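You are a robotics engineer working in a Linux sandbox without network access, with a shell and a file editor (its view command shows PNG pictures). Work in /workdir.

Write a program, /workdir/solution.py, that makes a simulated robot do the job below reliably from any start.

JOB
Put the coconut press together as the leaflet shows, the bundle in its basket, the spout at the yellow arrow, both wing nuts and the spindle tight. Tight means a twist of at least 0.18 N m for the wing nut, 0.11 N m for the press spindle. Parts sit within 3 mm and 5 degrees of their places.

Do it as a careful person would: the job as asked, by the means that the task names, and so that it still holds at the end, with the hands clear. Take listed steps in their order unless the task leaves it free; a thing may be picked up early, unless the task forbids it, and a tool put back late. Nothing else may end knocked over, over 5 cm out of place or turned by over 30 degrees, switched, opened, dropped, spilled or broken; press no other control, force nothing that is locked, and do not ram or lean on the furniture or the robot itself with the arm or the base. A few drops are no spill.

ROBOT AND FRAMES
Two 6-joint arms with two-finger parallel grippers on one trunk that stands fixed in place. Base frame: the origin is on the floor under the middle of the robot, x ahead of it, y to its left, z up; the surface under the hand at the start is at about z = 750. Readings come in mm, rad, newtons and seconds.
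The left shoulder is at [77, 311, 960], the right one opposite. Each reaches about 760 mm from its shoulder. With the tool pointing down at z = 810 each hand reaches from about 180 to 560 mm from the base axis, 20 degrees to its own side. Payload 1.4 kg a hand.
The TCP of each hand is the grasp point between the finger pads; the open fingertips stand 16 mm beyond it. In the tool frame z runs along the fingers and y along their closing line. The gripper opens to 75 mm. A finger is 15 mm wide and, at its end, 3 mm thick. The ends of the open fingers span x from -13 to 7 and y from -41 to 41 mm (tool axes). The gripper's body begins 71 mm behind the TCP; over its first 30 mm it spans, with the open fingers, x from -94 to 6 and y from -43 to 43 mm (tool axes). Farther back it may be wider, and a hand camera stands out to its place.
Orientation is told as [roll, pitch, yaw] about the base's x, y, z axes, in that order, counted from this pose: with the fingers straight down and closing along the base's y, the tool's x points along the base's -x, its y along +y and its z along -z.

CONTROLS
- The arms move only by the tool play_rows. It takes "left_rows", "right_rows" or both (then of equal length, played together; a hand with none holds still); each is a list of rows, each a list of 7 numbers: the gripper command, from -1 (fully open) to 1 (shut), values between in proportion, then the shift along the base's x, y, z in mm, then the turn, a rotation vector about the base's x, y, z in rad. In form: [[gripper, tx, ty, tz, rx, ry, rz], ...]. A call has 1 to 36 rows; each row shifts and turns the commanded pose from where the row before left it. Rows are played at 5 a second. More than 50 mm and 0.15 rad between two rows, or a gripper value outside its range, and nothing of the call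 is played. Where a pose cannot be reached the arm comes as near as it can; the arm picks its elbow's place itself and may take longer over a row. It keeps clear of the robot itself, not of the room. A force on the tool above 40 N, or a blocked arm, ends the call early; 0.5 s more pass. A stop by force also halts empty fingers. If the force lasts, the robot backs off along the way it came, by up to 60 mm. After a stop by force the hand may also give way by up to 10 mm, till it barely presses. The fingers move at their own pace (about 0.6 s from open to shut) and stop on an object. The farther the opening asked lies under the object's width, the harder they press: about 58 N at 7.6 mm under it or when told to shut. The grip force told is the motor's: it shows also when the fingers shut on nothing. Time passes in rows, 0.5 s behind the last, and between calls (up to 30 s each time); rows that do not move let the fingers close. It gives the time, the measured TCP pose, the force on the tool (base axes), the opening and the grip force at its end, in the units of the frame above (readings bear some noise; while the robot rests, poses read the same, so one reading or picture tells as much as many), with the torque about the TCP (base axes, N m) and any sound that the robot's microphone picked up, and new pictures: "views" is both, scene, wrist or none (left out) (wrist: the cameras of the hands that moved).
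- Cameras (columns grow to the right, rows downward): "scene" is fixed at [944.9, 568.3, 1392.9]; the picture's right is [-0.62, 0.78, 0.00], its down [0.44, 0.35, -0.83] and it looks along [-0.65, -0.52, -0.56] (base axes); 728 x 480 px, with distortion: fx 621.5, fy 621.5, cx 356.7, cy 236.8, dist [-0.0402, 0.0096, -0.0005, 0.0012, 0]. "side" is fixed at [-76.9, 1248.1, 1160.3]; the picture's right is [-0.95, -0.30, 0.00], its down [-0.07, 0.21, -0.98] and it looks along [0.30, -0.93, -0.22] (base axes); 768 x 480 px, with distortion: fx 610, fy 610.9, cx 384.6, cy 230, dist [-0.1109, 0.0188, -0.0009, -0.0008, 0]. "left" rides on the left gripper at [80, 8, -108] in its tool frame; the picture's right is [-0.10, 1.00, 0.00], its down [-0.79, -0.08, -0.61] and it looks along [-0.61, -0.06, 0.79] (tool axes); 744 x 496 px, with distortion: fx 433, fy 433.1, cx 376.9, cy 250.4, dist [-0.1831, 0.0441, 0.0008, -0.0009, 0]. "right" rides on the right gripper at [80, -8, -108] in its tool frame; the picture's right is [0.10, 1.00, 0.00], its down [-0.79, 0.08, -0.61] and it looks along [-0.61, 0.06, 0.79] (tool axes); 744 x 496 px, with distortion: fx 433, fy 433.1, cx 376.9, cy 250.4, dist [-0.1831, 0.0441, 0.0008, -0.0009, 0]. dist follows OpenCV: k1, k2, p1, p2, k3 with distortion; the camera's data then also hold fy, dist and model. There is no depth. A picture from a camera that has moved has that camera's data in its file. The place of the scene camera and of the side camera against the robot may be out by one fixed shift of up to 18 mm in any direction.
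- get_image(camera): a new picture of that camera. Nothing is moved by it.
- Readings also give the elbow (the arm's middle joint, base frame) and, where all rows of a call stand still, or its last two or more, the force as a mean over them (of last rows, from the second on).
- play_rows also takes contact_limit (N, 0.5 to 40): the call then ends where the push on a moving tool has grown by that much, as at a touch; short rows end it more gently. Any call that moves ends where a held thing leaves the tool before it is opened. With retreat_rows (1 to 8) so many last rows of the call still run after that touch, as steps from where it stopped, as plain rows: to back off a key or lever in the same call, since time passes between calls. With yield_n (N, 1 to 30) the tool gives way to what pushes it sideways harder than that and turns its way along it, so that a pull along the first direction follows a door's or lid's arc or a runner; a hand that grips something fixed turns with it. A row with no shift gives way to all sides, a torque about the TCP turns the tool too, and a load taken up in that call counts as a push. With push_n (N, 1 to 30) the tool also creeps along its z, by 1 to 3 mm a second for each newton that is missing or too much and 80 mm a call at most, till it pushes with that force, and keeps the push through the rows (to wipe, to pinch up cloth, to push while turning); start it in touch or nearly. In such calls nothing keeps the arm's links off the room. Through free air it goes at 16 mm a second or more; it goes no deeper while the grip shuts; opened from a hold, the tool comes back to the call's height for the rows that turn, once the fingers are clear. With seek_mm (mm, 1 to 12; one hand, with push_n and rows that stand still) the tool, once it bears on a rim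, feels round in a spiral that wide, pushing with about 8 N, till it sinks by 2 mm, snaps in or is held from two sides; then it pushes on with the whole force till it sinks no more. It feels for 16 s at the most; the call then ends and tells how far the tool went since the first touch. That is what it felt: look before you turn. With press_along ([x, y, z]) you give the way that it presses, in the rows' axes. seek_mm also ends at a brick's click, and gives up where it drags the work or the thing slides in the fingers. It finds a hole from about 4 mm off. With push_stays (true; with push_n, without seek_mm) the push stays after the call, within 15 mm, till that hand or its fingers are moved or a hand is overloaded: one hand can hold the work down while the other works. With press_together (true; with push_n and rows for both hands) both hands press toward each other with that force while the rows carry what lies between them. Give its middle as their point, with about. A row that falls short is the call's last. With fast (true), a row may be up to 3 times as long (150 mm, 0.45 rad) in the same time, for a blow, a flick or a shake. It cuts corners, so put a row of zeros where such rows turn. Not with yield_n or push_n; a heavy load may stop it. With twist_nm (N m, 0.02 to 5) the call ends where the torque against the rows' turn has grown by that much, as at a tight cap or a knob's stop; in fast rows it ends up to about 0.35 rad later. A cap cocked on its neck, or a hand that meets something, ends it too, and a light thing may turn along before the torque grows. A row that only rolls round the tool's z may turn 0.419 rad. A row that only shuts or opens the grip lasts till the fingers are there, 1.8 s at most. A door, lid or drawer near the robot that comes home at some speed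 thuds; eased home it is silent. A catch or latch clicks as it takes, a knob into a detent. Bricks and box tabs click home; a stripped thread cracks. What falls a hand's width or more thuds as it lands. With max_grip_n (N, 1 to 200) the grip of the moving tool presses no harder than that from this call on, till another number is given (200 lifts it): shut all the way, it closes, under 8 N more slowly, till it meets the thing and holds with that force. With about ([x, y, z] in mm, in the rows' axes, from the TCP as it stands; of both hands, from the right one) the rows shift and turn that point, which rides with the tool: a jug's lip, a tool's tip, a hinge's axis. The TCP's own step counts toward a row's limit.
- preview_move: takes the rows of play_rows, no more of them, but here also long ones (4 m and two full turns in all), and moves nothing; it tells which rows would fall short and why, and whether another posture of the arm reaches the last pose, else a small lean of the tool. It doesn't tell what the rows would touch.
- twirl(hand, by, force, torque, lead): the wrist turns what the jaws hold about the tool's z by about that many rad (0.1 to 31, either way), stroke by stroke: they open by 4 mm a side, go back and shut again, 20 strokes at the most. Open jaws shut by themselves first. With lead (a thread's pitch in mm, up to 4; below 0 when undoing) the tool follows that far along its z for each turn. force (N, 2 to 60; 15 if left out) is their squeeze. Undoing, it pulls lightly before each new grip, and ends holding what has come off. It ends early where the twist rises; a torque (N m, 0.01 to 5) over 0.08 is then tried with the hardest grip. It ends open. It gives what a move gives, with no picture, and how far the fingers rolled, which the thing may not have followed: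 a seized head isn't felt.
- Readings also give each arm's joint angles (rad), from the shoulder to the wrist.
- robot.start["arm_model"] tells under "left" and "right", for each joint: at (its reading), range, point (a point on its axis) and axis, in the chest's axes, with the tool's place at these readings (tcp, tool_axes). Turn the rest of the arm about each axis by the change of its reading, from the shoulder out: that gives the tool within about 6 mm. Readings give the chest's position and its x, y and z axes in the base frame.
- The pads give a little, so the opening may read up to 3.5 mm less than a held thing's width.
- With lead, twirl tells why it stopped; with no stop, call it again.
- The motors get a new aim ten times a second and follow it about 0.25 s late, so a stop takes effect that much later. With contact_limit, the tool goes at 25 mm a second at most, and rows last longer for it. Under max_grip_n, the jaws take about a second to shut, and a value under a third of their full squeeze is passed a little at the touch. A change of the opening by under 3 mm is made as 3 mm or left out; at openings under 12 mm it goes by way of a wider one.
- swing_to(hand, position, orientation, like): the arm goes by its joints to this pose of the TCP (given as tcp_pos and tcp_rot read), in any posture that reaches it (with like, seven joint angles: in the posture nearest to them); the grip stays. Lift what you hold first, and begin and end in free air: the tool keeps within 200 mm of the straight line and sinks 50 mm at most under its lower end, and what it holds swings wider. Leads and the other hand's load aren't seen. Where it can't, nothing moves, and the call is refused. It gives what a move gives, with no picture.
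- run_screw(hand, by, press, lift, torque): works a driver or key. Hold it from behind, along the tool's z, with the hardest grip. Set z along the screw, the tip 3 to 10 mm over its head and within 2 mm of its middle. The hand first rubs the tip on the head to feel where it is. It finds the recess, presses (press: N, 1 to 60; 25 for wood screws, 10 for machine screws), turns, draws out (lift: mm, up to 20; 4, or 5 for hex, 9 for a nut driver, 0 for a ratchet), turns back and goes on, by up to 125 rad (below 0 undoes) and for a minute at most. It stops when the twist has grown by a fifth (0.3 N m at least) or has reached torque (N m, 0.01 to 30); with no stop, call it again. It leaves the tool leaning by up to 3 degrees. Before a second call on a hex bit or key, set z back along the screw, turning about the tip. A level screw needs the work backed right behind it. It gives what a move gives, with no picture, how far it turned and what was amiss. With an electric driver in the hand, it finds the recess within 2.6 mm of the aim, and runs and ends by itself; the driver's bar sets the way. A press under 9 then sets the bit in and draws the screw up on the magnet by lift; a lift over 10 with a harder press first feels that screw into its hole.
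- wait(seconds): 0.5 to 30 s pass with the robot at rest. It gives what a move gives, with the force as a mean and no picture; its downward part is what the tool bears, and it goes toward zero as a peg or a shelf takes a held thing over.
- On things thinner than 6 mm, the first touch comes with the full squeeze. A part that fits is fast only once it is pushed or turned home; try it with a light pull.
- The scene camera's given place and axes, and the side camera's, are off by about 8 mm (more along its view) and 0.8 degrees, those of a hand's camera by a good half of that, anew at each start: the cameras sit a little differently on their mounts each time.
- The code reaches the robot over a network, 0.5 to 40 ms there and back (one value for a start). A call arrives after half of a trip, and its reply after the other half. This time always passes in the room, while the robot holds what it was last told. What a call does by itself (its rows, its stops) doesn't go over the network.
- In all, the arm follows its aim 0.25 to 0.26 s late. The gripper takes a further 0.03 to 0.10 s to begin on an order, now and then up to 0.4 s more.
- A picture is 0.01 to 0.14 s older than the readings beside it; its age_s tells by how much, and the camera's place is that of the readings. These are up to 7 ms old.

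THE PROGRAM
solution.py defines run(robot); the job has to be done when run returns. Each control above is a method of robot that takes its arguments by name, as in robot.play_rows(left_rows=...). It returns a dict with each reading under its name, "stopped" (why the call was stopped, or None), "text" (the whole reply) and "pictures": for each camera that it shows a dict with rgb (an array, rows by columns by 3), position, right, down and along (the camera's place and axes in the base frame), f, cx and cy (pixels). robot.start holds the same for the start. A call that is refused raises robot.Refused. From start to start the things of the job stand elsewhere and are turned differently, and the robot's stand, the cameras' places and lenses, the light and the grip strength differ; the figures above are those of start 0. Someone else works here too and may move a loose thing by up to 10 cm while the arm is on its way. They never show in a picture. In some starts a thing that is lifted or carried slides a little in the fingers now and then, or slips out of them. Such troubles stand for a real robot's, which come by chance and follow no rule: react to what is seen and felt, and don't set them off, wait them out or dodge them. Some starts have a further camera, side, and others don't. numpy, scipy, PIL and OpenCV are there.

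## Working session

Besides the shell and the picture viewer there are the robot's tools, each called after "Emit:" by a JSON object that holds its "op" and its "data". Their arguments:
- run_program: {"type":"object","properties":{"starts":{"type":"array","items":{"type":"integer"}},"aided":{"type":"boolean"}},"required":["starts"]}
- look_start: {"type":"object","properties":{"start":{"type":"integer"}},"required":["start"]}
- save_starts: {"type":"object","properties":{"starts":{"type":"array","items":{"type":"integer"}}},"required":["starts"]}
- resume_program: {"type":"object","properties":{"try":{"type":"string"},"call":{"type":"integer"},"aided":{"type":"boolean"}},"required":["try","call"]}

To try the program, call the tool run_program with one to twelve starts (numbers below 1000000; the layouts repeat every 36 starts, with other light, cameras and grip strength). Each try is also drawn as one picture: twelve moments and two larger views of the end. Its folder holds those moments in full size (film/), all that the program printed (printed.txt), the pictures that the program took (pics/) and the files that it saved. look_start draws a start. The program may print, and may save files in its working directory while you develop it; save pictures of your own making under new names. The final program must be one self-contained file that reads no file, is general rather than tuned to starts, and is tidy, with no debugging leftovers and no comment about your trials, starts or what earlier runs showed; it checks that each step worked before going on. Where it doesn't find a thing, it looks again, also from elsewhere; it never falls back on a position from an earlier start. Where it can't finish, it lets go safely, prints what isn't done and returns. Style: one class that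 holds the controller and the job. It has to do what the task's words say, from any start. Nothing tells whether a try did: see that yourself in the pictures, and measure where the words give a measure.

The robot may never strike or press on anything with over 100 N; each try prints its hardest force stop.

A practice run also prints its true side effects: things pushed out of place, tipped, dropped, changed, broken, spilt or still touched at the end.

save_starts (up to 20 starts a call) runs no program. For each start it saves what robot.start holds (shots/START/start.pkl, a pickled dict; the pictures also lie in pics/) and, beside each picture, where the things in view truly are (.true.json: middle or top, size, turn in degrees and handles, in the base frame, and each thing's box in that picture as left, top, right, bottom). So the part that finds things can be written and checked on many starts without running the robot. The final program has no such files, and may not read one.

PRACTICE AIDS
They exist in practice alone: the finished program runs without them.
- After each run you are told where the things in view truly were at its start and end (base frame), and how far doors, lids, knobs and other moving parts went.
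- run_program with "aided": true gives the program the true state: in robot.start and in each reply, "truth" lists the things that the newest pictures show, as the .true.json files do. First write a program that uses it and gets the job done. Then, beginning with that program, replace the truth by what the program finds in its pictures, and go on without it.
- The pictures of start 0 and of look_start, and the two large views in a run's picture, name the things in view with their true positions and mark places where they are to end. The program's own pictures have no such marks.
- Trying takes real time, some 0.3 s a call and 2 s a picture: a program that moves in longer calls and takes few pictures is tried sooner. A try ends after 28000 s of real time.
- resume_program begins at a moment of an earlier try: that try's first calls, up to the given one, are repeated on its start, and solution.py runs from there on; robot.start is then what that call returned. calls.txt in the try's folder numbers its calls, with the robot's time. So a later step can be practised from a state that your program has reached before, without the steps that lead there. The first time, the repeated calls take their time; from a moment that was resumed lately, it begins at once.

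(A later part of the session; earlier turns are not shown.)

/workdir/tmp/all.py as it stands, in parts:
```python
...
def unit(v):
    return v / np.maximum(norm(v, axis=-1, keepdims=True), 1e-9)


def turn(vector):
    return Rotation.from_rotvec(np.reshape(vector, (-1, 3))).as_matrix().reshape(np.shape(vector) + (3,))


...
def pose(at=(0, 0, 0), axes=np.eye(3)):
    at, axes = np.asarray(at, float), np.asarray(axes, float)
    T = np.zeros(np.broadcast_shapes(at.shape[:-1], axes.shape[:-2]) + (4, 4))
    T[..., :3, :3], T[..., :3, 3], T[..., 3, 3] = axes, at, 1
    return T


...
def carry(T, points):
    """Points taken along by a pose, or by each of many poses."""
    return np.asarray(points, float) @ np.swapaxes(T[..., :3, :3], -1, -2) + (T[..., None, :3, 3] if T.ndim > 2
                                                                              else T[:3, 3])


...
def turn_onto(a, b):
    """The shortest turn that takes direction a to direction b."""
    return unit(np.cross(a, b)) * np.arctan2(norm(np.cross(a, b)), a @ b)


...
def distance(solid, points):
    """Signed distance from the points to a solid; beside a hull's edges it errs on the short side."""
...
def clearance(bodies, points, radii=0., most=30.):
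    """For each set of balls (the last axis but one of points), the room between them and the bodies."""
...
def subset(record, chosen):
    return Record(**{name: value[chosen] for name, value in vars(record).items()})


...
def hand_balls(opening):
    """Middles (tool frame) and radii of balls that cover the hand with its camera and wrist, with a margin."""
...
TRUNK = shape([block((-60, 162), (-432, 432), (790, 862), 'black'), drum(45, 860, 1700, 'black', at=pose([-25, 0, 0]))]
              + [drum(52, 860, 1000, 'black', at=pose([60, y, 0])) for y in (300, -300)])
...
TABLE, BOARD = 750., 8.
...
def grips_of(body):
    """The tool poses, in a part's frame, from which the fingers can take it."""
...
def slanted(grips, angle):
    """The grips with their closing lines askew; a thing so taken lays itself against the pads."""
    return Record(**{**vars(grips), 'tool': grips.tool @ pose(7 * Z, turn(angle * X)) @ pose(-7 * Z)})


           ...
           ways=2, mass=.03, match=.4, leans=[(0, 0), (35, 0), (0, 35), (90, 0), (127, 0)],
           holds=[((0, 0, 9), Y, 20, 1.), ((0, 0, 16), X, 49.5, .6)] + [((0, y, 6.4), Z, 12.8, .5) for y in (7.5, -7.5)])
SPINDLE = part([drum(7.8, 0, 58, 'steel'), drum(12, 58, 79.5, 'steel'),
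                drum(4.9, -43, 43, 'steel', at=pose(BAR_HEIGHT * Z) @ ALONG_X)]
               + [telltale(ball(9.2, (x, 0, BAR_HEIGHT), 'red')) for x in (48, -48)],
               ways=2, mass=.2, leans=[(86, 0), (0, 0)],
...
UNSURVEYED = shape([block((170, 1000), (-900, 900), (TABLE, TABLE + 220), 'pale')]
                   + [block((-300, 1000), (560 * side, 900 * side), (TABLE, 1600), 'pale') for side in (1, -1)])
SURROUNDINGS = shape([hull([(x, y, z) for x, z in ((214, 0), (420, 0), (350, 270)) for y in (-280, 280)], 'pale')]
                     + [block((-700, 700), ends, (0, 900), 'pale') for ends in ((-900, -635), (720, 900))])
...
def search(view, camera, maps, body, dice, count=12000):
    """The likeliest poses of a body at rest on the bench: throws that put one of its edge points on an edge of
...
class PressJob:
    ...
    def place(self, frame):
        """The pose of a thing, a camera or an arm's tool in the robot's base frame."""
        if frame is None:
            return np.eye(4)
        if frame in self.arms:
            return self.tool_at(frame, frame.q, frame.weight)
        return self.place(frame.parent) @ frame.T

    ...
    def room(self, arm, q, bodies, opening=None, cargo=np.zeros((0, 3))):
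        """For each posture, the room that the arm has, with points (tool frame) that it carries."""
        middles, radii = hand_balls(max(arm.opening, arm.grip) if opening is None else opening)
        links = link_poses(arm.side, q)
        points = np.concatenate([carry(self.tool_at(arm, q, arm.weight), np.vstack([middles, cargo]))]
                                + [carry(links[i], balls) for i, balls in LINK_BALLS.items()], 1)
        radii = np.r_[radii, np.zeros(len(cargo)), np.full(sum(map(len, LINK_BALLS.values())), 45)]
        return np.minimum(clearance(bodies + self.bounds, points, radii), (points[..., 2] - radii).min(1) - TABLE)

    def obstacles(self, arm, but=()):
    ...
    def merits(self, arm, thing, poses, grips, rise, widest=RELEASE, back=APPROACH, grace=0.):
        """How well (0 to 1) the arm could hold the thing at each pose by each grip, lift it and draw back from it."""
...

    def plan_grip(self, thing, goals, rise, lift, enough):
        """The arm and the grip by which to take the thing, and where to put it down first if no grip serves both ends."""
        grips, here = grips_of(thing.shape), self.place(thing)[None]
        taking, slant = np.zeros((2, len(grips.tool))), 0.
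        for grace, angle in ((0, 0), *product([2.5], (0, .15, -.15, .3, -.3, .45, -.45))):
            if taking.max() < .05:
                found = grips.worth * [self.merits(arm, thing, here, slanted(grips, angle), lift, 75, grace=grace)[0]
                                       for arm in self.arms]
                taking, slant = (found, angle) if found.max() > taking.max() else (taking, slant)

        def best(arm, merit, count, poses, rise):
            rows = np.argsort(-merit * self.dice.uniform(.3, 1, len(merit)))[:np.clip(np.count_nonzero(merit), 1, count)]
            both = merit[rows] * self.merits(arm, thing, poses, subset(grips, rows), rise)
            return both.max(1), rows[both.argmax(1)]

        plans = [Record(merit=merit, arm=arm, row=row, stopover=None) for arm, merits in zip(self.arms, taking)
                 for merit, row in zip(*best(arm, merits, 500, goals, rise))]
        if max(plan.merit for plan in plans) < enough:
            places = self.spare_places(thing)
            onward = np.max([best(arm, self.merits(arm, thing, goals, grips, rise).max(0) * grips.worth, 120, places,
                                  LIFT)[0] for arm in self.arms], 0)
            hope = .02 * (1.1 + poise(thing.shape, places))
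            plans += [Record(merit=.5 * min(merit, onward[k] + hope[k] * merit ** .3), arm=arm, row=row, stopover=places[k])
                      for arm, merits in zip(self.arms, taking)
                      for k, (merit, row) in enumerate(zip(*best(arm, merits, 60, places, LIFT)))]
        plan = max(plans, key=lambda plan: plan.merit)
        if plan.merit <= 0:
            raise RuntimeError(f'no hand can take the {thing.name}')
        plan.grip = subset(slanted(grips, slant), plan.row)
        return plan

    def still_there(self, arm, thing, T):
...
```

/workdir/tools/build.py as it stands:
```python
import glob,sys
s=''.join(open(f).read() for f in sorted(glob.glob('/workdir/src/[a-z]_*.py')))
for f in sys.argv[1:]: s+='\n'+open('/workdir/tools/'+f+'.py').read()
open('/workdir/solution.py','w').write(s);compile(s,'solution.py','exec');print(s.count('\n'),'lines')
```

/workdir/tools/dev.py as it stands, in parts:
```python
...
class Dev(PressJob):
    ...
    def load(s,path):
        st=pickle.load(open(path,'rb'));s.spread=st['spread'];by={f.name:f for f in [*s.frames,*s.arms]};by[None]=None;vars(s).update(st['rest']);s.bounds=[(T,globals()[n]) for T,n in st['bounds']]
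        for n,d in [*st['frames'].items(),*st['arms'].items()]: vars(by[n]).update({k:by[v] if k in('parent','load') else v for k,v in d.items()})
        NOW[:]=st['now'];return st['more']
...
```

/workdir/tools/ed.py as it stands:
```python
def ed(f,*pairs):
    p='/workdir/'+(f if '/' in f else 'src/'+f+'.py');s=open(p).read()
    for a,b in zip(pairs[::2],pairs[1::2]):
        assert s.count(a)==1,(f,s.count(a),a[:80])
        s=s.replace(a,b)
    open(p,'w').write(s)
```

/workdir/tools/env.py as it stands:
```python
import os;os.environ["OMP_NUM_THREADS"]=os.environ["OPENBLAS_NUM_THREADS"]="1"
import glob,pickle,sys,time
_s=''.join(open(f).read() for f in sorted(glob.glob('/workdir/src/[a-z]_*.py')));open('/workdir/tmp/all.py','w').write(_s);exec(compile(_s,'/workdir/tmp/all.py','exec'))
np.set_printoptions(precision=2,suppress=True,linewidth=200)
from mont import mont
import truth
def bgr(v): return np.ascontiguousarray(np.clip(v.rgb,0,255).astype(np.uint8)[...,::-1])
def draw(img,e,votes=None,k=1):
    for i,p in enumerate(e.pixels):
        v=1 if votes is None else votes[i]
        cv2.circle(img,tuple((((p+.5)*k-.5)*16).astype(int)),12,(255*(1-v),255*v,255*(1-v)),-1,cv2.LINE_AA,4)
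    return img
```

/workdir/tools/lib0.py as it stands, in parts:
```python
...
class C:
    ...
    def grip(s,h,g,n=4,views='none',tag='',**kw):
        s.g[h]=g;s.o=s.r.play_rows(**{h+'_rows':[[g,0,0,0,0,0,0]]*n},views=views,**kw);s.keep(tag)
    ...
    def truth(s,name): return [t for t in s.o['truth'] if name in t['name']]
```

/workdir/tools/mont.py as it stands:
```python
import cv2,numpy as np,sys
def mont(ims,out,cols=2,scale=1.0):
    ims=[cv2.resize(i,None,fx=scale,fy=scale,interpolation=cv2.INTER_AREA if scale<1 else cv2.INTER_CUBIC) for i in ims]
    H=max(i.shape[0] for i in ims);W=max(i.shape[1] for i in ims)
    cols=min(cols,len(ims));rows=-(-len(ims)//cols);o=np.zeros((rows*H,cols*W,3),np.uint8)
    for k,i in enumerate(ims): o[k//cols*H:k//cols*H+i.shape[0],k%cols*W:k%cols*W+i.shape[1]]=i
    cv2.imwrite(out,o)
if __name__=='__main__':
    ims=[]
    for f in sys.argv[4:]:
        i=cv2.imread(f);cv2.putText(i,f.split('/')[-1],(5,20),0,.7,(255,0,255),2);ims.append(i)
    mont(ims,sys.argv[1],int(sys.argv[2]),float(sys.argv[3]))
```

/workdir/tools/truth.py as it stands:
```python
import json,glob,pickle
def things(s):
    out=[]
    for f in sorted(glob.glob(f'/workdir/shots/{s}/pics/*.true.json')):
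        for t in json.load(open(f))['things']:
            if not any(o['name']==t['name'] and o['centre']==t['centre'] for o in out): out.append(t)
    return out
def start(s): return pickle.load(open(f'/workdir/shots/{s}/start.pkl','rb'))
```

```bash
cd /workdir/tools; cat > t3.py <<'EOF'
from env import *
import re
out=pickle.load(open('/workdir/runs/027_start1/prev.pkl','rb'))
m,r=hand_balls(37.5);m75,r75=hand_balls(75);rows=[]
for Ts,t in out:
    g=re.search(r'\(row (\d+): ([^;]*); short by ([\d.]+)',t)
    if not g: T=Ts[-1];tag='free'
    else: T=pose([float(g[3]),0,0])@Ts[int(g[1])-1];tag=g[2][-12:]+g[1]
    P=carry(T,m75);d=np.array([distance(s,P)-r75 for s in TRUNK.solids]);i,k=np.unravel_index(d.argmin(),d.shape)
    rows.append((tag[:4]=='free',d.min(),clearance([(np.eye(4),TRUNK)],carry(T,m),r),tag,T[:3,3].round(),T[:3,2].round(1),T[:3,0].round(1),i,m75[k].round(),P[k].round()))
rows.sort(key=lambda x:x[:2])
for x in [x for x in rows if not x[0]][::2]+[x for x in rows if x[0]][:12]: print('%.0f %.0f'%x[1:3],*x[3:])
EOF
python3 t3.py | cut -c1-170 | head -90
```

```text
-31 -31 robot's body25 [ 202. -272.  785.] [-0.   0.3 -0.9] [-1.   0.1  0. ] 3 [  89.    0. -120.] [ 113. -303.  901.]
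-15 -15 robot's body32 [ 183. -332.  800.] [-0.1 -0.1 -1. ] [-0.9 -0.3  0.2] 3 [  89.    0. -120.] [ 116. -339.  934.]
-11 -11 robot's body31 [ 185. -294.  785.] [-0.1 -0.5 -0.9] [-0.9  0.4 -0.1] 0 [  89.    0. -120.] [ 118. -204.  883.]
-8 -8 robot's body29 [ 191. -383.  830.] [-0.1 -0.1 -1. ] [-1.   0.2  0.1] 3 [  89.    0. -120.] [ 121. -344.  957.]
-5 12 robot's body17 [ 228. -260.  800.] [-0. -0. -1.] [ 0.  1. -0.] 0 [-82. -50. -73.] [ 178. -341.  874.]
-5 -5 robot's body28 [ 194. -424.  785.] [-0.4 -0.4 -0.8] [-0.6  0.8 -0.1] 0 [  89.    0. -120.] [ 189. -304.  874.]
-5 12 robot's body26 [ 198. -505.  785.] [-0.3 -0.3 -0.9] [-0.2 -0.9  0.4] 0 [-30.  50. -73.] [ 178. -439.  848.]
-5 -5 robot's body27 [ 197. -322.  775.] [-0. -0. -1.] [-0.9 -0.4  0. ] 3 [  89.    0. -120.] [ 117. -355.  897.]
-4 -1 robot's body33 [ 177. -191.  775.] [-0.1  0.1 -1. ] [-1.   0.2  0.1] 0 [ -4. -50. -73.] [ 179. -247.  843.]
-4 -1 robot's body31 [ 186. -193.  775.] [ 0.   0.1 -1. ] [-1.  -0.2 -0. ] 0 [ -4.  50. -73.] [ 179. -150.  852.]
-3 13 robot's body23 [ 208. -411.  785.] [-0.4 -0.2 -0.9] [ 0.1  1.  -0.3] 0 [-44. -61. -49.] [ 163. -429.  860.]
-3 12 robot's body20 [ 217. -263.  800.] [-0.2  0.5 -0.8] [ 0.1 -0.8 -0.6] 0 [ -4.  50. -73.] [ 180. -307.  867.]
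-2 -0 robot's body25 [ 202. -359.  775.] [-0.2  0.4 -0.9] [-0.7 -0.7 -0.2] 0 [  7.  61. -49.] [ 164. -344.  842.]
-2 16 robot's body24 [ 207. -437.  785.] [-0.3 -0.2 -0.9] [-0.2  1.  -0.1] 0 [  7. -61. -49.] [ 164. -428.  850.]
-2 15 robot's body23 [ 208. -385.  785.] [-0.4 -0.6 -0.7] [ 0.1 -0.8  0.6] 0 [-82.  61. -49.] [ 164. -281.  794.]
-2 9 robot's body27 [ 195. -191.  800.] [-0.2 -0.  -1. ] [-0.8 -0.6  0.2] 0 [  7.  61. -49.] [ 164. -144.  855.]
-2 10 robot's body27 [ 196. -219.  775.] [-0.6 -0.4 -0.7] [-0.3 -0.7  0.7] 0 [ 7. 43.  2.] [ 161. -198.  791.]
-1 16 robot's body23 [ 209. -164.  775.] [-0.3  0.3 -0.9] [0.  1.  0.3] 0 [-82. -61. -49.] [ 165. -260.  816.]
-1 3 robot's body35 [ 171. -311.  775.] [-0.6  0.1 -0.8] [-0.7  0.2  0.7] 0 [  7. -46. -15.] [ 163. -355.  793.]
-1 3 robot's body31 [ 184. -284.  785.] [-0.3  0.4 -0.9] [-0.8  0.3  0.4] 0 [  7. -46. -15.] [ 163. -328.  790.]
-1 4 robot's body33 [ 179. -153.  775.] [-0.4  0.1 -0.9] [-0.9 -0.3  0.3] 0 [ 7. 44. -6.] [ 162. -114.  791.]
-1 3 robot's body29 [ 190. -187.  775.] [-0.4 -0.2 -0.9] [-0.8  0.6  0.2] 0 [  7. -43.   2.] [ 162. -217.  791.]
-1 9 robot's body30 [ 188. -492.  800.] [-0.2 -0.2 -1. ] [-0.8 -0.5  0.3] 0 [  7.  61. -49.] [ 162. -435.  848.]
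-1 7 robot's body31 [ 186. -303.  775.] [-0.6 -0.4 -0.7] [-0.6 -0.5  0.7] 0 [  7.  46. -15.] [ 163. -264.  793.]
-0 3 robot's body33 [ 179. -177.  775.] [-0.5 -0.1 -0.9] [-0.8 -0.4  0.5] 0 [  7.  46. -15.] [ 163. -135.  795.]
-0 11 robot's body27 [ 197. -357.  785.] [-0.4 -0.2 -0.9] [-0.6 -0.7  0.4] 0 [ 7. 43.  2.] [ 163. -332.  795.]
0 2 robot's body31 [ 183. -293.  800.] [-0.5 -0.1 -0.9] [-0.9 -0.2  0.5] 0 [ 7. 41. 10.] [ 163. -256.  794.]
0 13 robot's body26 [ 200. -234.  785.] [-0.4 -0.4 -0.9] [-0.5 -0.7  0.5] 0 [ 7. 43.  2.] [ 163. -212.  789.]
0 13 robot's body25 [ 201. -151.  785.] [-0.5  0.1 -0.9] [-0.6 -0.8  0.2] 0 [ 7. 40. 16.] [ 162. -131.  792.]
1 6 robot's body28 [ 192. -211.  785.] [-0.4  0.3 -0.9] [-0.8 -0.6  0.1] 0 [ 7. 40. 16.] [ 163. -180.  793.]
1 12 robot's body25 [ 203. -356.  830.] [-0.2 -0.4 -0.9] [-0.6 -0.7  0.4] 0 [  7.  54. -33.] [ 166. -313.  859.]
1 6 robot's body32 [ 183. -199.  785.] [-0.4  0.1 -0.9] [-0.9 -0.3  0.4] 0 [ 7. 43.  2.] [ 164. -161.  795.]
1 13 robot's body25 [ 202. -216.  775.] [-0.7  0.1 -0.7] [-0.3 -0.9  0.2] 0 [ 7. 40. 16.] [ 163. -206.  793.]
1 12 robot's body27 [ 197. -449.  775.] [-0.4  0.3 -0.9] [-0.5 -0.9 -0.1] 0 [-4. 43.  2.] [ 164. -430.  796.]
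1 12 robot's body26 [ 201. -440.  785.] [-0.7 -0.3 -0.7] [-0.1  1.  -0.3] 0 [  7. -40.  16.] [ 161. -433.  801.]
1 3 robot's body33 [ 178. -457.  830.] [-0.3  0.2 -0.9] [-1.  -0.2  0.3] 0 [ 7. 40. 16.] [ 163. -416.  828.]
1 5 robot's body31 [ 184. -400.  830.] [-0.4  0.4 -0.9] [-0.9  0.1  0.4] 0 [  7. -40.  16.] [ 163. -432.  807.]
1 3 robot's body31 [ 183. -288.  800.] [-0.7  0.4 -0.6] [-0.7 -0.5  0.5] 0 [ 7. 40. 16.] [ 163. -253.  817.]
2 3 robot's body33 [ 179. -434.  830.] [-0.4  0.3 -0.9] [-0.9 -0.2  0.3] 0 [ 7. 40. 16.] [ 164. -393.  832.]
2 2 robot's body34 [ 175. -226.  830.] [-0.2 -0.5 -0.9] [-1.   0.1  0.2] 0 [  7. -40.  16.] [ 164. -267.  838.]
2 7 robot's body29 [ 189. -436.  830.] [-0.5 -0.2 -0.9] [-0.8 -0.2  0.5] 0 [ 7. 40. 16.] [ 164. -403.  817.]
2 6 robot's body30 [ 188. -272.  830.] [-0.6 -0.3 -0.7] [-0.8  0.5  0.4] 0 [  7. -40.  16.] [ 164. -306.  843.]
2 8 robot's body30 [ 188. -379.  830.] [-0.3  0.4 -0.9] [-0.9  0.2  0.4] 0 [  7. -40.  16.] [ 164. -407.  806.]
2 15 robot's body25 [ 203. -359.  785.] [-0.7 -0.3 -0.6] [ 0.   0.9 -0.4] 0 [ -3. -40.  16.] [ 164. -354.  803.]
2 3 robot's body33 [ 178. -160.  830.] [-0.3  0.  -1. ] [-1.   0.1  0.3] 0 [  7. -40.  16.] [ 164. -199.  815.]
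2 5 robot's body32 [ 182. -250.  830.] [-0.3 -0.2 -0.9] [-0.9 -0.1  0.3] 0 [ 7. 40. 16.] [ 164. -215.  810.]
2 15 robot's body25 [ 203. -374.  830.] [-0.5 -0.3 -0.8] [-0.6 -0.6  0.5] 0 [ 7. 40. 16.] [ 164. -354.  826.]
2 12 robot's body26 [ 199. -274.  830.] [-0.6  0.4 -0.7] [-0.6 -0.8  0.1] 0 [ 7. 40. 16.] [ 164. -253.  846.]
2 18 robot's body23 [ 207. -206.  830.] [-0.5  0.1 -0.8] [-0.1 -1.  -0. ] 0 [ 7. 40. 16.] [ 164. -209.  839.]
2 16 robot's body24 [ 206. -184.  800.] [-0.6  0.1 -0.8] [-0.2 -1.  -0. ] 0 [ 7. 40. 16.] [ 164. -184.  813.]
2 5 robot's body31 [ 185. -452.  830.] [-0.5  0.1 -0.8] [-0.8 -0.3  0.5] 0 [ 7. 40. 16.] [ 164. -414.  830.]
2 13 robot's body26 [ 201. -193.  785.] [-0.6 -0.2 -0.8] [-0.6  0.8  0.2] 0 [  7. -40.  16.] [ 164. -214.  798.]
2 16 robot's body24 [ 205. -329.  830.] [-0.5  0.4 -0.8] [-0.4  0.7  0.6] 0 [  7. -40.  16.] [ 164. -346.  830.]
2 15 robot's body25 [ 204. -309.  830.] [-0.6  0.3 -0.7] [-0.4 -0.9 -0. ] 0 [ 7. 40. 16.] [ 164. -298.  845.]
2 14 robot's body27 [ 198. -401.  830.] [-0.3 -0.5 -0.8] [-0.8  0.6 -0.2] 0 [  7. -40.  16.] [ 164. -427.  839.]
2 18 robot's body23 [ 207. -174.  800.] [-0.4  0.1 -0.9] [-0.4  0.9  0.3] 0 [  7. -40.  16.] [ 164. -184.  802.]
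2 17 robot's body23 [ 207. -297.  830.] [-0.3  0.2 -0.9] [-0.4 -0.9 -0.1] 0 [ 7. 40. 16.] [ 164. -287.  829.]
2 19 robot's body23 [ 208. -215.  830.] [-0.4 -0.2 -0.9] [-0.2  1.  -0.1] 0 [  7. -40.  16.] [ 164. -219.  833.]
2 7 robot's body30 [ 189. -344.  830.] [-0.5 -0.1 -0.9] [-0.8 -0.3  0.5] 0 [ 7. 40. 16.] [ 164. -308.  821.]
2 16 robot's body23 [ 208. -362.  830.] [-0.3 -0.1 -1. ] [-0.1  1.  -0. ] 0 [  7. -40.  16.] [ 164. -361.  826.]
2 16 robot's body24 [ 207. -317.  830.] [-0.3 -0.3 -0.9] [-0.4 -0.8  0.4] 0 [ 7. 40. 16.] [ 164. -308.  823.]
2 16 robot's body25 [ 204. -179.  800.] [-0.4  0.2 -0.9] [-0.6 -0.8  0.1] 0 [ 7. 40. 16.] [ 164. -160.  802.]
2 19 robot's body23 [ 208. -306.  800.] [-0.5  0.  -0.9] [-0.2 -1.   0.1] 0 [ 7. 40. 16.] [ 164. -306.  806.]
3 10 robot's body27 [ 196. -409.  785.] [-0.8 -0.  -0.7] [-0.5 -0.6  0.6] 0 [ 7. 40. 16.] [ 165. -380.  796.]
3 16 robot's body25 [ 204. -249.  830.] [-0.4 -0.3 -0.9] [-0.6  0.8 -0.1] 0 [  7. -40.  16.] [ 165. -267.  836.]
3 16 robot's body25 [ 204. -205.  800.] [-0.5  0.1 -0.9] [-0.6 -0.8  0.2] 0 [ 7. 40. 16.] [ 165. -185.  804.]
-20 -20 free [ 168. -494.  785.] [-0.4 -0.6 -0.7] [-0.9  0.5  0.1] 0 [  89.    0. -120.] [ 143. -376.  874.]
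-12 -12 free [ 168. -474.  775.] [-0.4 -0.3 -0.9] [-0.6  0.8  0. ] 0 [  89.    0. -120.] [ 162. -371.  882.]
-11 -11 free [ 168. -501.  775.] [-0.1 -0.1 -1. ] [-0.1  1.  -0.1] 0 [  89.    0. -120.] [ 171. -397.  883.]
-8 -8 free [ 168. -515.  775.] [-0.2 -0.1 -1. ] [-0.3  0.9 -0.1] 0 [  89.    0. -120.] [ 168. -415.  886.]
-3 -1 free [ 168. -289.  785.] [-0.5 -0.3 -0.8] [-0.8 -0.1  0.6] 0 [  7.  46. -15.] [ 160. -241.  791.]
-2 -6 free [ 168. -417.  800.] [-0.4 -0.2 -0.9] [-0.8  0.5  0.2] 0 [  7. -38. -43.] [ 163. -434.  855.]
-1 -0 free [ 168. -172.  785.] [-0.5  0.  -0.9] [-0.9  0.1  0.5] 0 [  7. -44.  -6.] [ 162. -216.  793.]
-0 16 free [ 168. -502.  800.] [-0.3 -0.  -0.9] [-0.9 -0.4  0.3] 0 [ -4.  50. -73.] [ 178. -453.  872.]
-0 3 free [ 168. -344.  775.] [-0.6 -0.1 -0.8] [-0.8 -0.2  0.6] 0 [  7.  46. -15.] [ 164. -299.  793.]
0 -4 free [ 168. -416.  830.] [-0.1  0.4 -0.9] [-1.   0.   0.1] 0 [ 7. 38. 16.] [ 162. -375.  829.]
1 3 free [ 168. -232.  775.] [-0.7  0.  -0.7] [-0.7 -0.1  0.7] 0 [ 7. 44. -6.] [ 164. -189.  788.]
2 2 free [ 168. -459.  775.] [-0.5 -0.4 -0.8] [-0.8  0.5  0.3] 0 [  89.    0. -120.] [ 151. -373.  896.]
```

```bash
cd /workdir/tools; python3 - <<'EOF'
from ed import ed
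ed('g_move','''        return np.minimum(clearance(bodies + self.bounds, points, radii), (points[..., 2] - radii).min(1) - TABLE)
''','''        room = np.minimum(clearance(bodies + self.bounds, points, radii), (points[..., 2] - radii).min(1) - TABLE)
        middles, radii = hand_balls(75)  # the robot's own guard takes the hand to be open
        return np.minimum(room, clearance([(np.eye(4), TRUNK)], carry(links[-1], middles), radii, 34.) - 4)
''')
ed('d_parts','''           holds=[((0, 0, 9), Y, 20, 1.), ((0, 0, 16), X, 49.5, .6)] + [((0, y, 6.4), Z, 12.8, .5) for y in (7.5, -7.5)])
''','''           holds=[((0, 0, 9), Y, 20, 1.), ((0, 0, 16), X, 49.5, .6)]
           + [((0, y, 6.4), Z, 12.8, .5) for y in (7.5, -7.5)]
           + [((0, 0, 9), Y + skew * X, 24, .15) for skew in (.5, -.5, 1, -1)])
''')
ed('i_grasp','''    def plan_grip(self, thing, goals, rise, lift, enough):
        """The arm and the grip by which to take the thing, and where to put it down first if no grip serves both ends."""
        grips, here = grips_of(thing.shape), self.place(thing)[None]
        taking, slant = np.zeros((2, len(grips.tool))), 0.
        for grace, angle in ((0, 0), *product([2.5], (0, .15, -.15, .3, -.3, .45, -.45))):
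            if taking.max() < .05:
                found = grips.worth * [self.merits(arm, thing, here, slanted(grips, angle), lift, 75, grace=grace)[0]
                                       for arm in self.arms]
                taking, slant = (found, angle) if found.max() > taking.max() else (taking, slant)
''','''    def best_plan(self, thing, taking, goals, rise, enough):
        """The arm and the grip for the thing, and where to put it down first if no grip serves both ends.

        taking tells how well each arm can take it by each grip."""
        grips = grips_of(thing.shape)
''','''        plan = max(plans, key=lambda plan: plan.merit)
        if plan.merit <= 0:
            raise RuntimeError(f'no hand can take the {thing.name}')
        plan.grip = subset(slanted(grips, slant), plan.row)
        return plan
''','''        return max(plans, key=lambda plan: plan.merit)

    def plan_grip(self, thing, goals, rise, lift, enough):
        """How to take the thing; if no plain grip will do, with less room or with the hand askew."""
        here, best = self.place(thing)[None], Record(merit=0.)
        for grace, slant in ((0, 0), *product([2.5], (0, .15, -.15, .3, -.3, .45, -.45))):
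            grips = slanted(grips_of(thing.shape), slant)
            taking = grips.worth * [self.merits(arm, thing, here, grips, lift, 75, grace=grace)[0] for arm in self.arms]
            if taking.max() > best.merit:
                plan = self.best_plan(thing, taking, goals, rise, enough)
                plan.grip = subset(grips, plan.row)
                best = max(best, plan, key=lambda plan: plan.merit)
            if best.merit > .015 or (taking.max() > .05 and best.merit > 0):
                break
        if best.merit <= 0:
            raise RuntimeError(f'no hand can take the {thing.name}')
        return best
''')
EOF
(WD=w0 python3 mock.py 32 12 16 2>&1 | tail -8) & (WD=w1 python3 mock.py 1 26 27 2>&1 | tail -8); wait
```

```text
    maps, sightings = chart(view, camera, blinds), []
                      ~~~~~^^^^^^^^^^^^^^^^^^^^^^
  File "/workdir/tmp/all.py", line 790, in chart
    dx, dy = (d - .55 * d.mean(-1, keepdims=True) for d in (view.dx, view.dy))
                                                            ^^^^^^^
AttributeError: 'types.SimpleNamespace' object has no attribute 'dx'

16 t298 cpu41 pics89  pan:r0.20 bas:r0.97 bun:l0.23> bun:r0.37 pla:r0.68 tub:r0.90 tub:r0.90 []
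The press is together and tight.
1 t749 cpu54 pics164  pan:r0.32 bas:l0.97 bun:l0.38 pla:l0.97 tub:r0.89 tub:r0.81 bea:r0.32 nut:r0.09 nut:r0.72 spi:r0.45 [8, 8, 13]
The press is together and tight.
26 t834 cpu63 pics180  pan:l0.22 bas:l0.97 bun:l0.30 pla:l1.00 tub:r0.90 tub:r0.78 bea:r0.72 nut:r0.78 nut:r0.00> nut:l0.14> nut:l0.26 spi:r0.25 [9, 11, 13]
The press is together and tight.
27 t830 cpu54 pics177  pan:l0.28 bas:l0.98 bun:l0.16 pla:l1.00 tub:r0.78 tub:r0.63 bea:l0.62 nut:r0.24> nut:l0.72 nut:r0.52 spi:r0.31 [15, 8, 13]
```

```bash
cd /workdir/tools; (WD=w0 python3 mock.py 32 12  2>&1 | tail -8) & (WD=w1 python3 mock.py 13 4 2>&1 | tail -8); wait; python3 - <<'EOF'
import truth
for t in truth.things(16): print(t['name'],t['centre'],t['yaw'],t['tilt'])
EOF
ls ../shots/16 ../shots/16/pics
```

```text
The press is together and tight.
32 t937 cpu55 pics191  bas:l0.90 pan:l0.23> pan:l0.54 bas:l0.98 bun:l0.36 pla:l0.90 tub:r0.63 tub:r0.89 bea:r0.13 nut:r0.29 nut:l0.16> nut:l0.26 spi:r0.33 [17, 9, 15]
The press is together and tight.
12 t779 cpu56 pics171  pan:r0.30 bas:l0.97 bun:l0.40 pla:l1.00 tub:r0.90 tub:r0.90 bea:r0.35 nut:r0.46 nut:r0.70 spi:r0.22> spi:l0.40 [8, 9, 13]
The press is together and tight.
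13 t873 cpu52 pics184  pan:l0.11> pan:l0.78 bas:l0.98 bun:l0.37 pla:l0.98 tub:r0.64 tub:r0.78 bea:l0.51 nut:r0.24> nut:l0.47 nut:l0.53 spi:r0.22 [15, 8, 14]
The press is together and tight.
4 t872 cpu74 pics190  pan:l0.25> pan:l0.74 bas:l0.97 bun:l0.23> bun:l0.28 pla:l0.90 tub:r0.90 tub:r0.78 bea:r0.78 nut:r0.63 nut:r0.43 spi:r0.05> spi:r0.39 [8, 15, 14]
press base [402.0, -311.0, 830.0] 141.0 0
spouted drip pan [629.0, -136.0, 770.0] 155.0 0
punched press basket [455.0, -59.0, 795.0] -117.0 0
grated coconut bundle [576.0, 146.0, 781.0] 6.0 14
pressing plate [726.0, 28.0, 782.0] -38.0 9
spacer tube [312.0, -469.0, 815.0] -133.0 0
spacer tube [271.0, -512.0, 815.0] -133.0 0
cross beam [120.0, -608.0, 767.0] -42.0 16
wing nut [202.0, -505.0, 770.0] -84.0 0
press spindle [202.0, -578.0, 799.0] -43.0 0
coconut press parts board [188.0, -468.0, 769.0] -133.0 0
coconut press leaflet [562.0, -548.0, 883.0] -141.0 0
../shots/16:
pics
start.pkl

../shots/16/pics:
000_left.json
000_left.png
000_left.true.json
000_right.json
000_right.png
000_right.true.json
000_scene.json
000_scene.png
000_scene.true.json
000_side.json
000_side.png
000_side.true.json
```

```bash
cd /workdir; python3 -c "
import cv2,numpy as np
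a=[cv2.resize(cv2.imread('shots/16/pics/000_%s.png'%n),(744,496)) for n in('scene','side','right','left')]
cv2.imwrite('tmp/a.png',np.vstack([np.hstack(a[:2]),np.hstack(a[2:])]))"; ls -d runs/*start16; grep -h "nut" runs/024_start16/log.txt | head -12 | cut -c1-200
```

```text
runs/024_start16
  28   86.5   NEW r first nut True m0.76 w39 t0.60 [-1.3 -2.5 1.5 2.2 -0.3 0.0] -> [ 201.3 -513.8  755.3] y-85.4 l1.7
  30   91.4  see r first nut True m0.86 w80 t0.70 [-1.0 1.6 1.7 0.2 0.3 -0.1] -> [ 200.4 -512.3  756.7] y-85.4 l1.9
  35  107.7  see r first nut True m0.53 w35 t0.34 [-0.2 0.0 1.0 0.8 0.0 -0.5] -> [ 199.8 -512.   757.9] y-85.7 l2.3
  43  130.4  see r first nut True m0.78 w83 t0.64 [-0.0 -0.0 -0.2 -0.1 0.4 0.4] -> [ 199.9 -511.6  757.7] y-85.5 l2.2
  45  134.3  see r first nut True m0.68 w95 t0.54 [0.0 0.1 0.2 -1.1 -0.8 0.7] -> [ 199.7 -511.8  757.9] y-85.2 l1.6
  47  136.4  see r first nut True m0.85 w42 t0.61 [-0.2 0.3 -1.6 0.6 0.3 0.2] -> [ 200.2 -511.8  757.9] y-85.2 l1.8
  49  139.9  see r first nut True m0.76 w43 t0.63 [-0.8 -0.0 -1.2 -0.8 -0.3 -0.6] -> [ 200.2 -511.8  757.7] y-85.2 l1.5
  59  161.0  see r first nut True m0.77 w70 t0.63 [-0.3 -1.0 -0.1 -0.1 0.4 0.2] -> [ 201.9 -510.8  758.1] y-85.0 l1.4
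  61  164.1  see r first nut True m0.79 w70 t0.67 [-0.6 -1.0 -0.3 -0.1 0.3 -0.3] -> [ 201.9 -510.6  758.5] y-85.1 l1.5
  75  188.9  see r first nut True m0.79 w64 t0.69 [0.2 0.1 -0.3 0.5 0.1 0.3] -> [ 201.4 -510.5  758.5] y-85.1 l1.6
  97  231.4  see r first nut True m0.81 w29 t0.69 [-0.7 0.0 -0.3 -0.4 0.0 -0.5] -> [ 200.9 -511.2  758.5] y-84.9 l1.5
  97  231.4   NEW r second nut True m0.67 w46 t0.55 [0.4 0.6 0.0 0.9 0.0 1.8] -> [   8.5 -480.5  756.3] y107.8 l0.7
```

View /workdir/tmp/a.png

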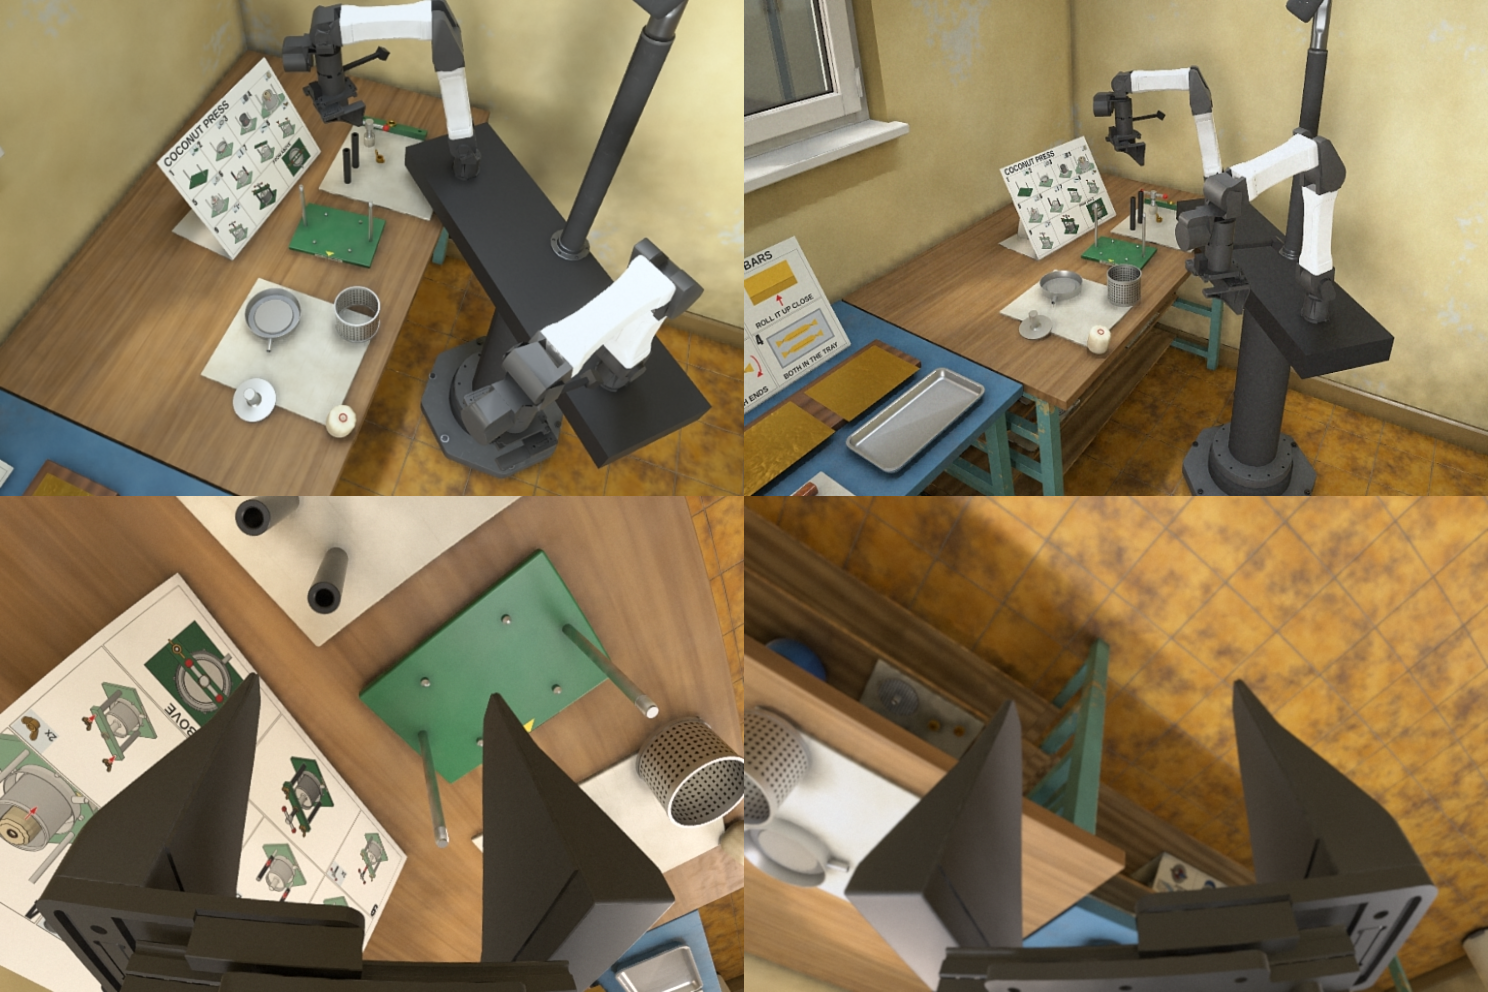

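```bash
cd /workdir/tools; python3 - <<'EOF'
import truth
m=truth.start(16)['arm_model']['right']
print({k:(v if k!='joints' else [x['range'] for x in v]) for k,v in m.items()} if 'joints' in m else m)
EOF
WD=w0 python3 mock.py 16 >/dev/null 2>&1; grep -v " see \| miss\|TEXT" ../tmp/w0/log.txt | tail -12 | cut -c1-200
```

```text
{'at': [-0.47072, 0.19618, 0.0, 1.4577, 1.48004, 1.57341, -0.4667], 'range': [[-2.58309, 3.01942], [-1.53589, 2.05949], [0.0, 0.0], [0.03491, 3.05433], [-1.53589, 1.53589], [0.03491, 3.10669], [-2.05949, 2.05949]], 'point': [[60.0, -300.0, -40.9], [77.8, -309.0, 0.0], [77.8, -309.0, 0.0], [123.7, -332.4, 258.9], [345.7, -445.4, 298.4], [381.4, -463.6, 224.7], [346.4, -445.9, 189.1]], 'axis': [[0.0, 0.0, 1.0], [0.4535, 0.8912, 0.0], [0.0, 0.0, 0.0], [0.4535, 0.8912, 0.0], [0.4535, 0.8912, 0.0], [-0.8912, 0.4535, -0.0076], [0.0056, -0.0058, -1.0]], 'slides': [False, False, False, False, False, False, False], 'tcp': [303.2, -446.4, 57.9], 'tool_axes': [[-1.0, 0.004, -0.0056], [0.004, 1.0, -0.0058], [0.0056, -0.0058, -1.0]]}
 190  264.2 take right second tube => (True, 'F[0 0 0] M[0.  0.  0.5] o19.6', '[-0.0 -0.2 -0.1 0.0 -0.0 -0.0]') cpu0.1
 191  265.9 check_load right => lean 0.4 o19.6 cpu0.0
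 192  269.7 travel r [ 464. -368. 1035.]  err [0.3 0.1 1.5 -0.0 -0.3 0.0] cpu0.1
 192  269.7 check_load right => lean 0.3 o19.6 cpu0.0
 193  275.7 travel l [ 420. -241.  963.]  err [0.0 -0.0 -0.0 -0.0 -0.0 -0.0] cpu0.5
 195  279.3 hover right => [-85.6 -0.1 166.0] y60.0 l0.2 cpu0.0
 196  281.8 lower right => 16.0 F[0 0 0] M[0.  0.  0.5] o19.6 rel[-85.5 -0.1 150.0] y60.0 l0.2 cpu0.0
 197  285.1 lower right => 139.5 F[0 0 0] M[0.  0.  0.5] o19.6 rel[-85.3 -0.0 10.4] y60.0 l0.2 cpu0.0
 200  289.0 set_in right second tube => ('released', '[-85.3 -0.0 14.5] y60.0 l0.2') cpu0.1
 200  289.0 ===== beam
 201  295.1 travel l [ 301.  414. 1054.]  err [-0.0 0.0 0.0 0.0 -0.0 0.0] cpu0.5
 202  298.2 travel r [ 492. -243.  937.]  err [0.0 0.0 -0.0 -0.0 -0.0 0.0] cpu0.1
```

```bash
cd /workdir/tools; grep -h "beam" ../runs/024_start16/log.txt | head -3 | cut -c1-200; cat ../runs/024_start16/printed.txt | tail -3; python3 - <<'EOF'
from ed import ed
ed('c_hand','[-1.7, -1.2,','[-2.2, -1.2,')
ed('h_look','''            spot = self.dice.uniform([260, -500, TABLE], [560, 500, TABLE])
''','''            spot = carry(self.bench, self.dice.uniform(-1, 1, 3) * [160, 520, 0])
''','''        self.bounds = [(pose((left + right) / 2, turn(turn_onto(Y, unit(left - right)) * Z)), SURROUNDINGS)]
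''','''        self.bench = pose((left + right) / 2, turn(turn_onto(Y, unit(left - right)) * Z))
        self.bounds = [(self.bench, SURROUNDINGS)]
''')
ed('f_belief','''        self.base, self.bounds = self.things['base'], [(np.eye(4), UNSURVEYED)]
''','''        self.base, self.bench, self.bounds = self.things['base'], pose([410, 0, TABLE]), [(np.eye(4), UNSURVEYED)]
''')
ed('d_parts','Y - .25 * Z, 4, .6)','Y - .25 * Z, 4, .7)')
EOF
python3 build.py dev full
```

```text
  43  130.4   NEW r beam True m0.67 w202 t0.55 [1.9 2.2 -0.7 10.8 -11.3 0.0] -> [ 118.8 -612.2  755.8] y-42.8 l15.7
  45  134.3  see r beam True m0.74 w316 t0.62 [-0.7 -0.5 2.5 -0.5 0.5 -0.2] -> [ 117.9 -612.8  758.4] y-42.9 l14.9
  47  136.4  see r beam True m0.73 w281 t0.54 [1.2 -0.3 0.0 -0.0 0.0 0.2] -> [ 118.7 -613.2  758.3] y-42.8 l14.9
1896 lines
```

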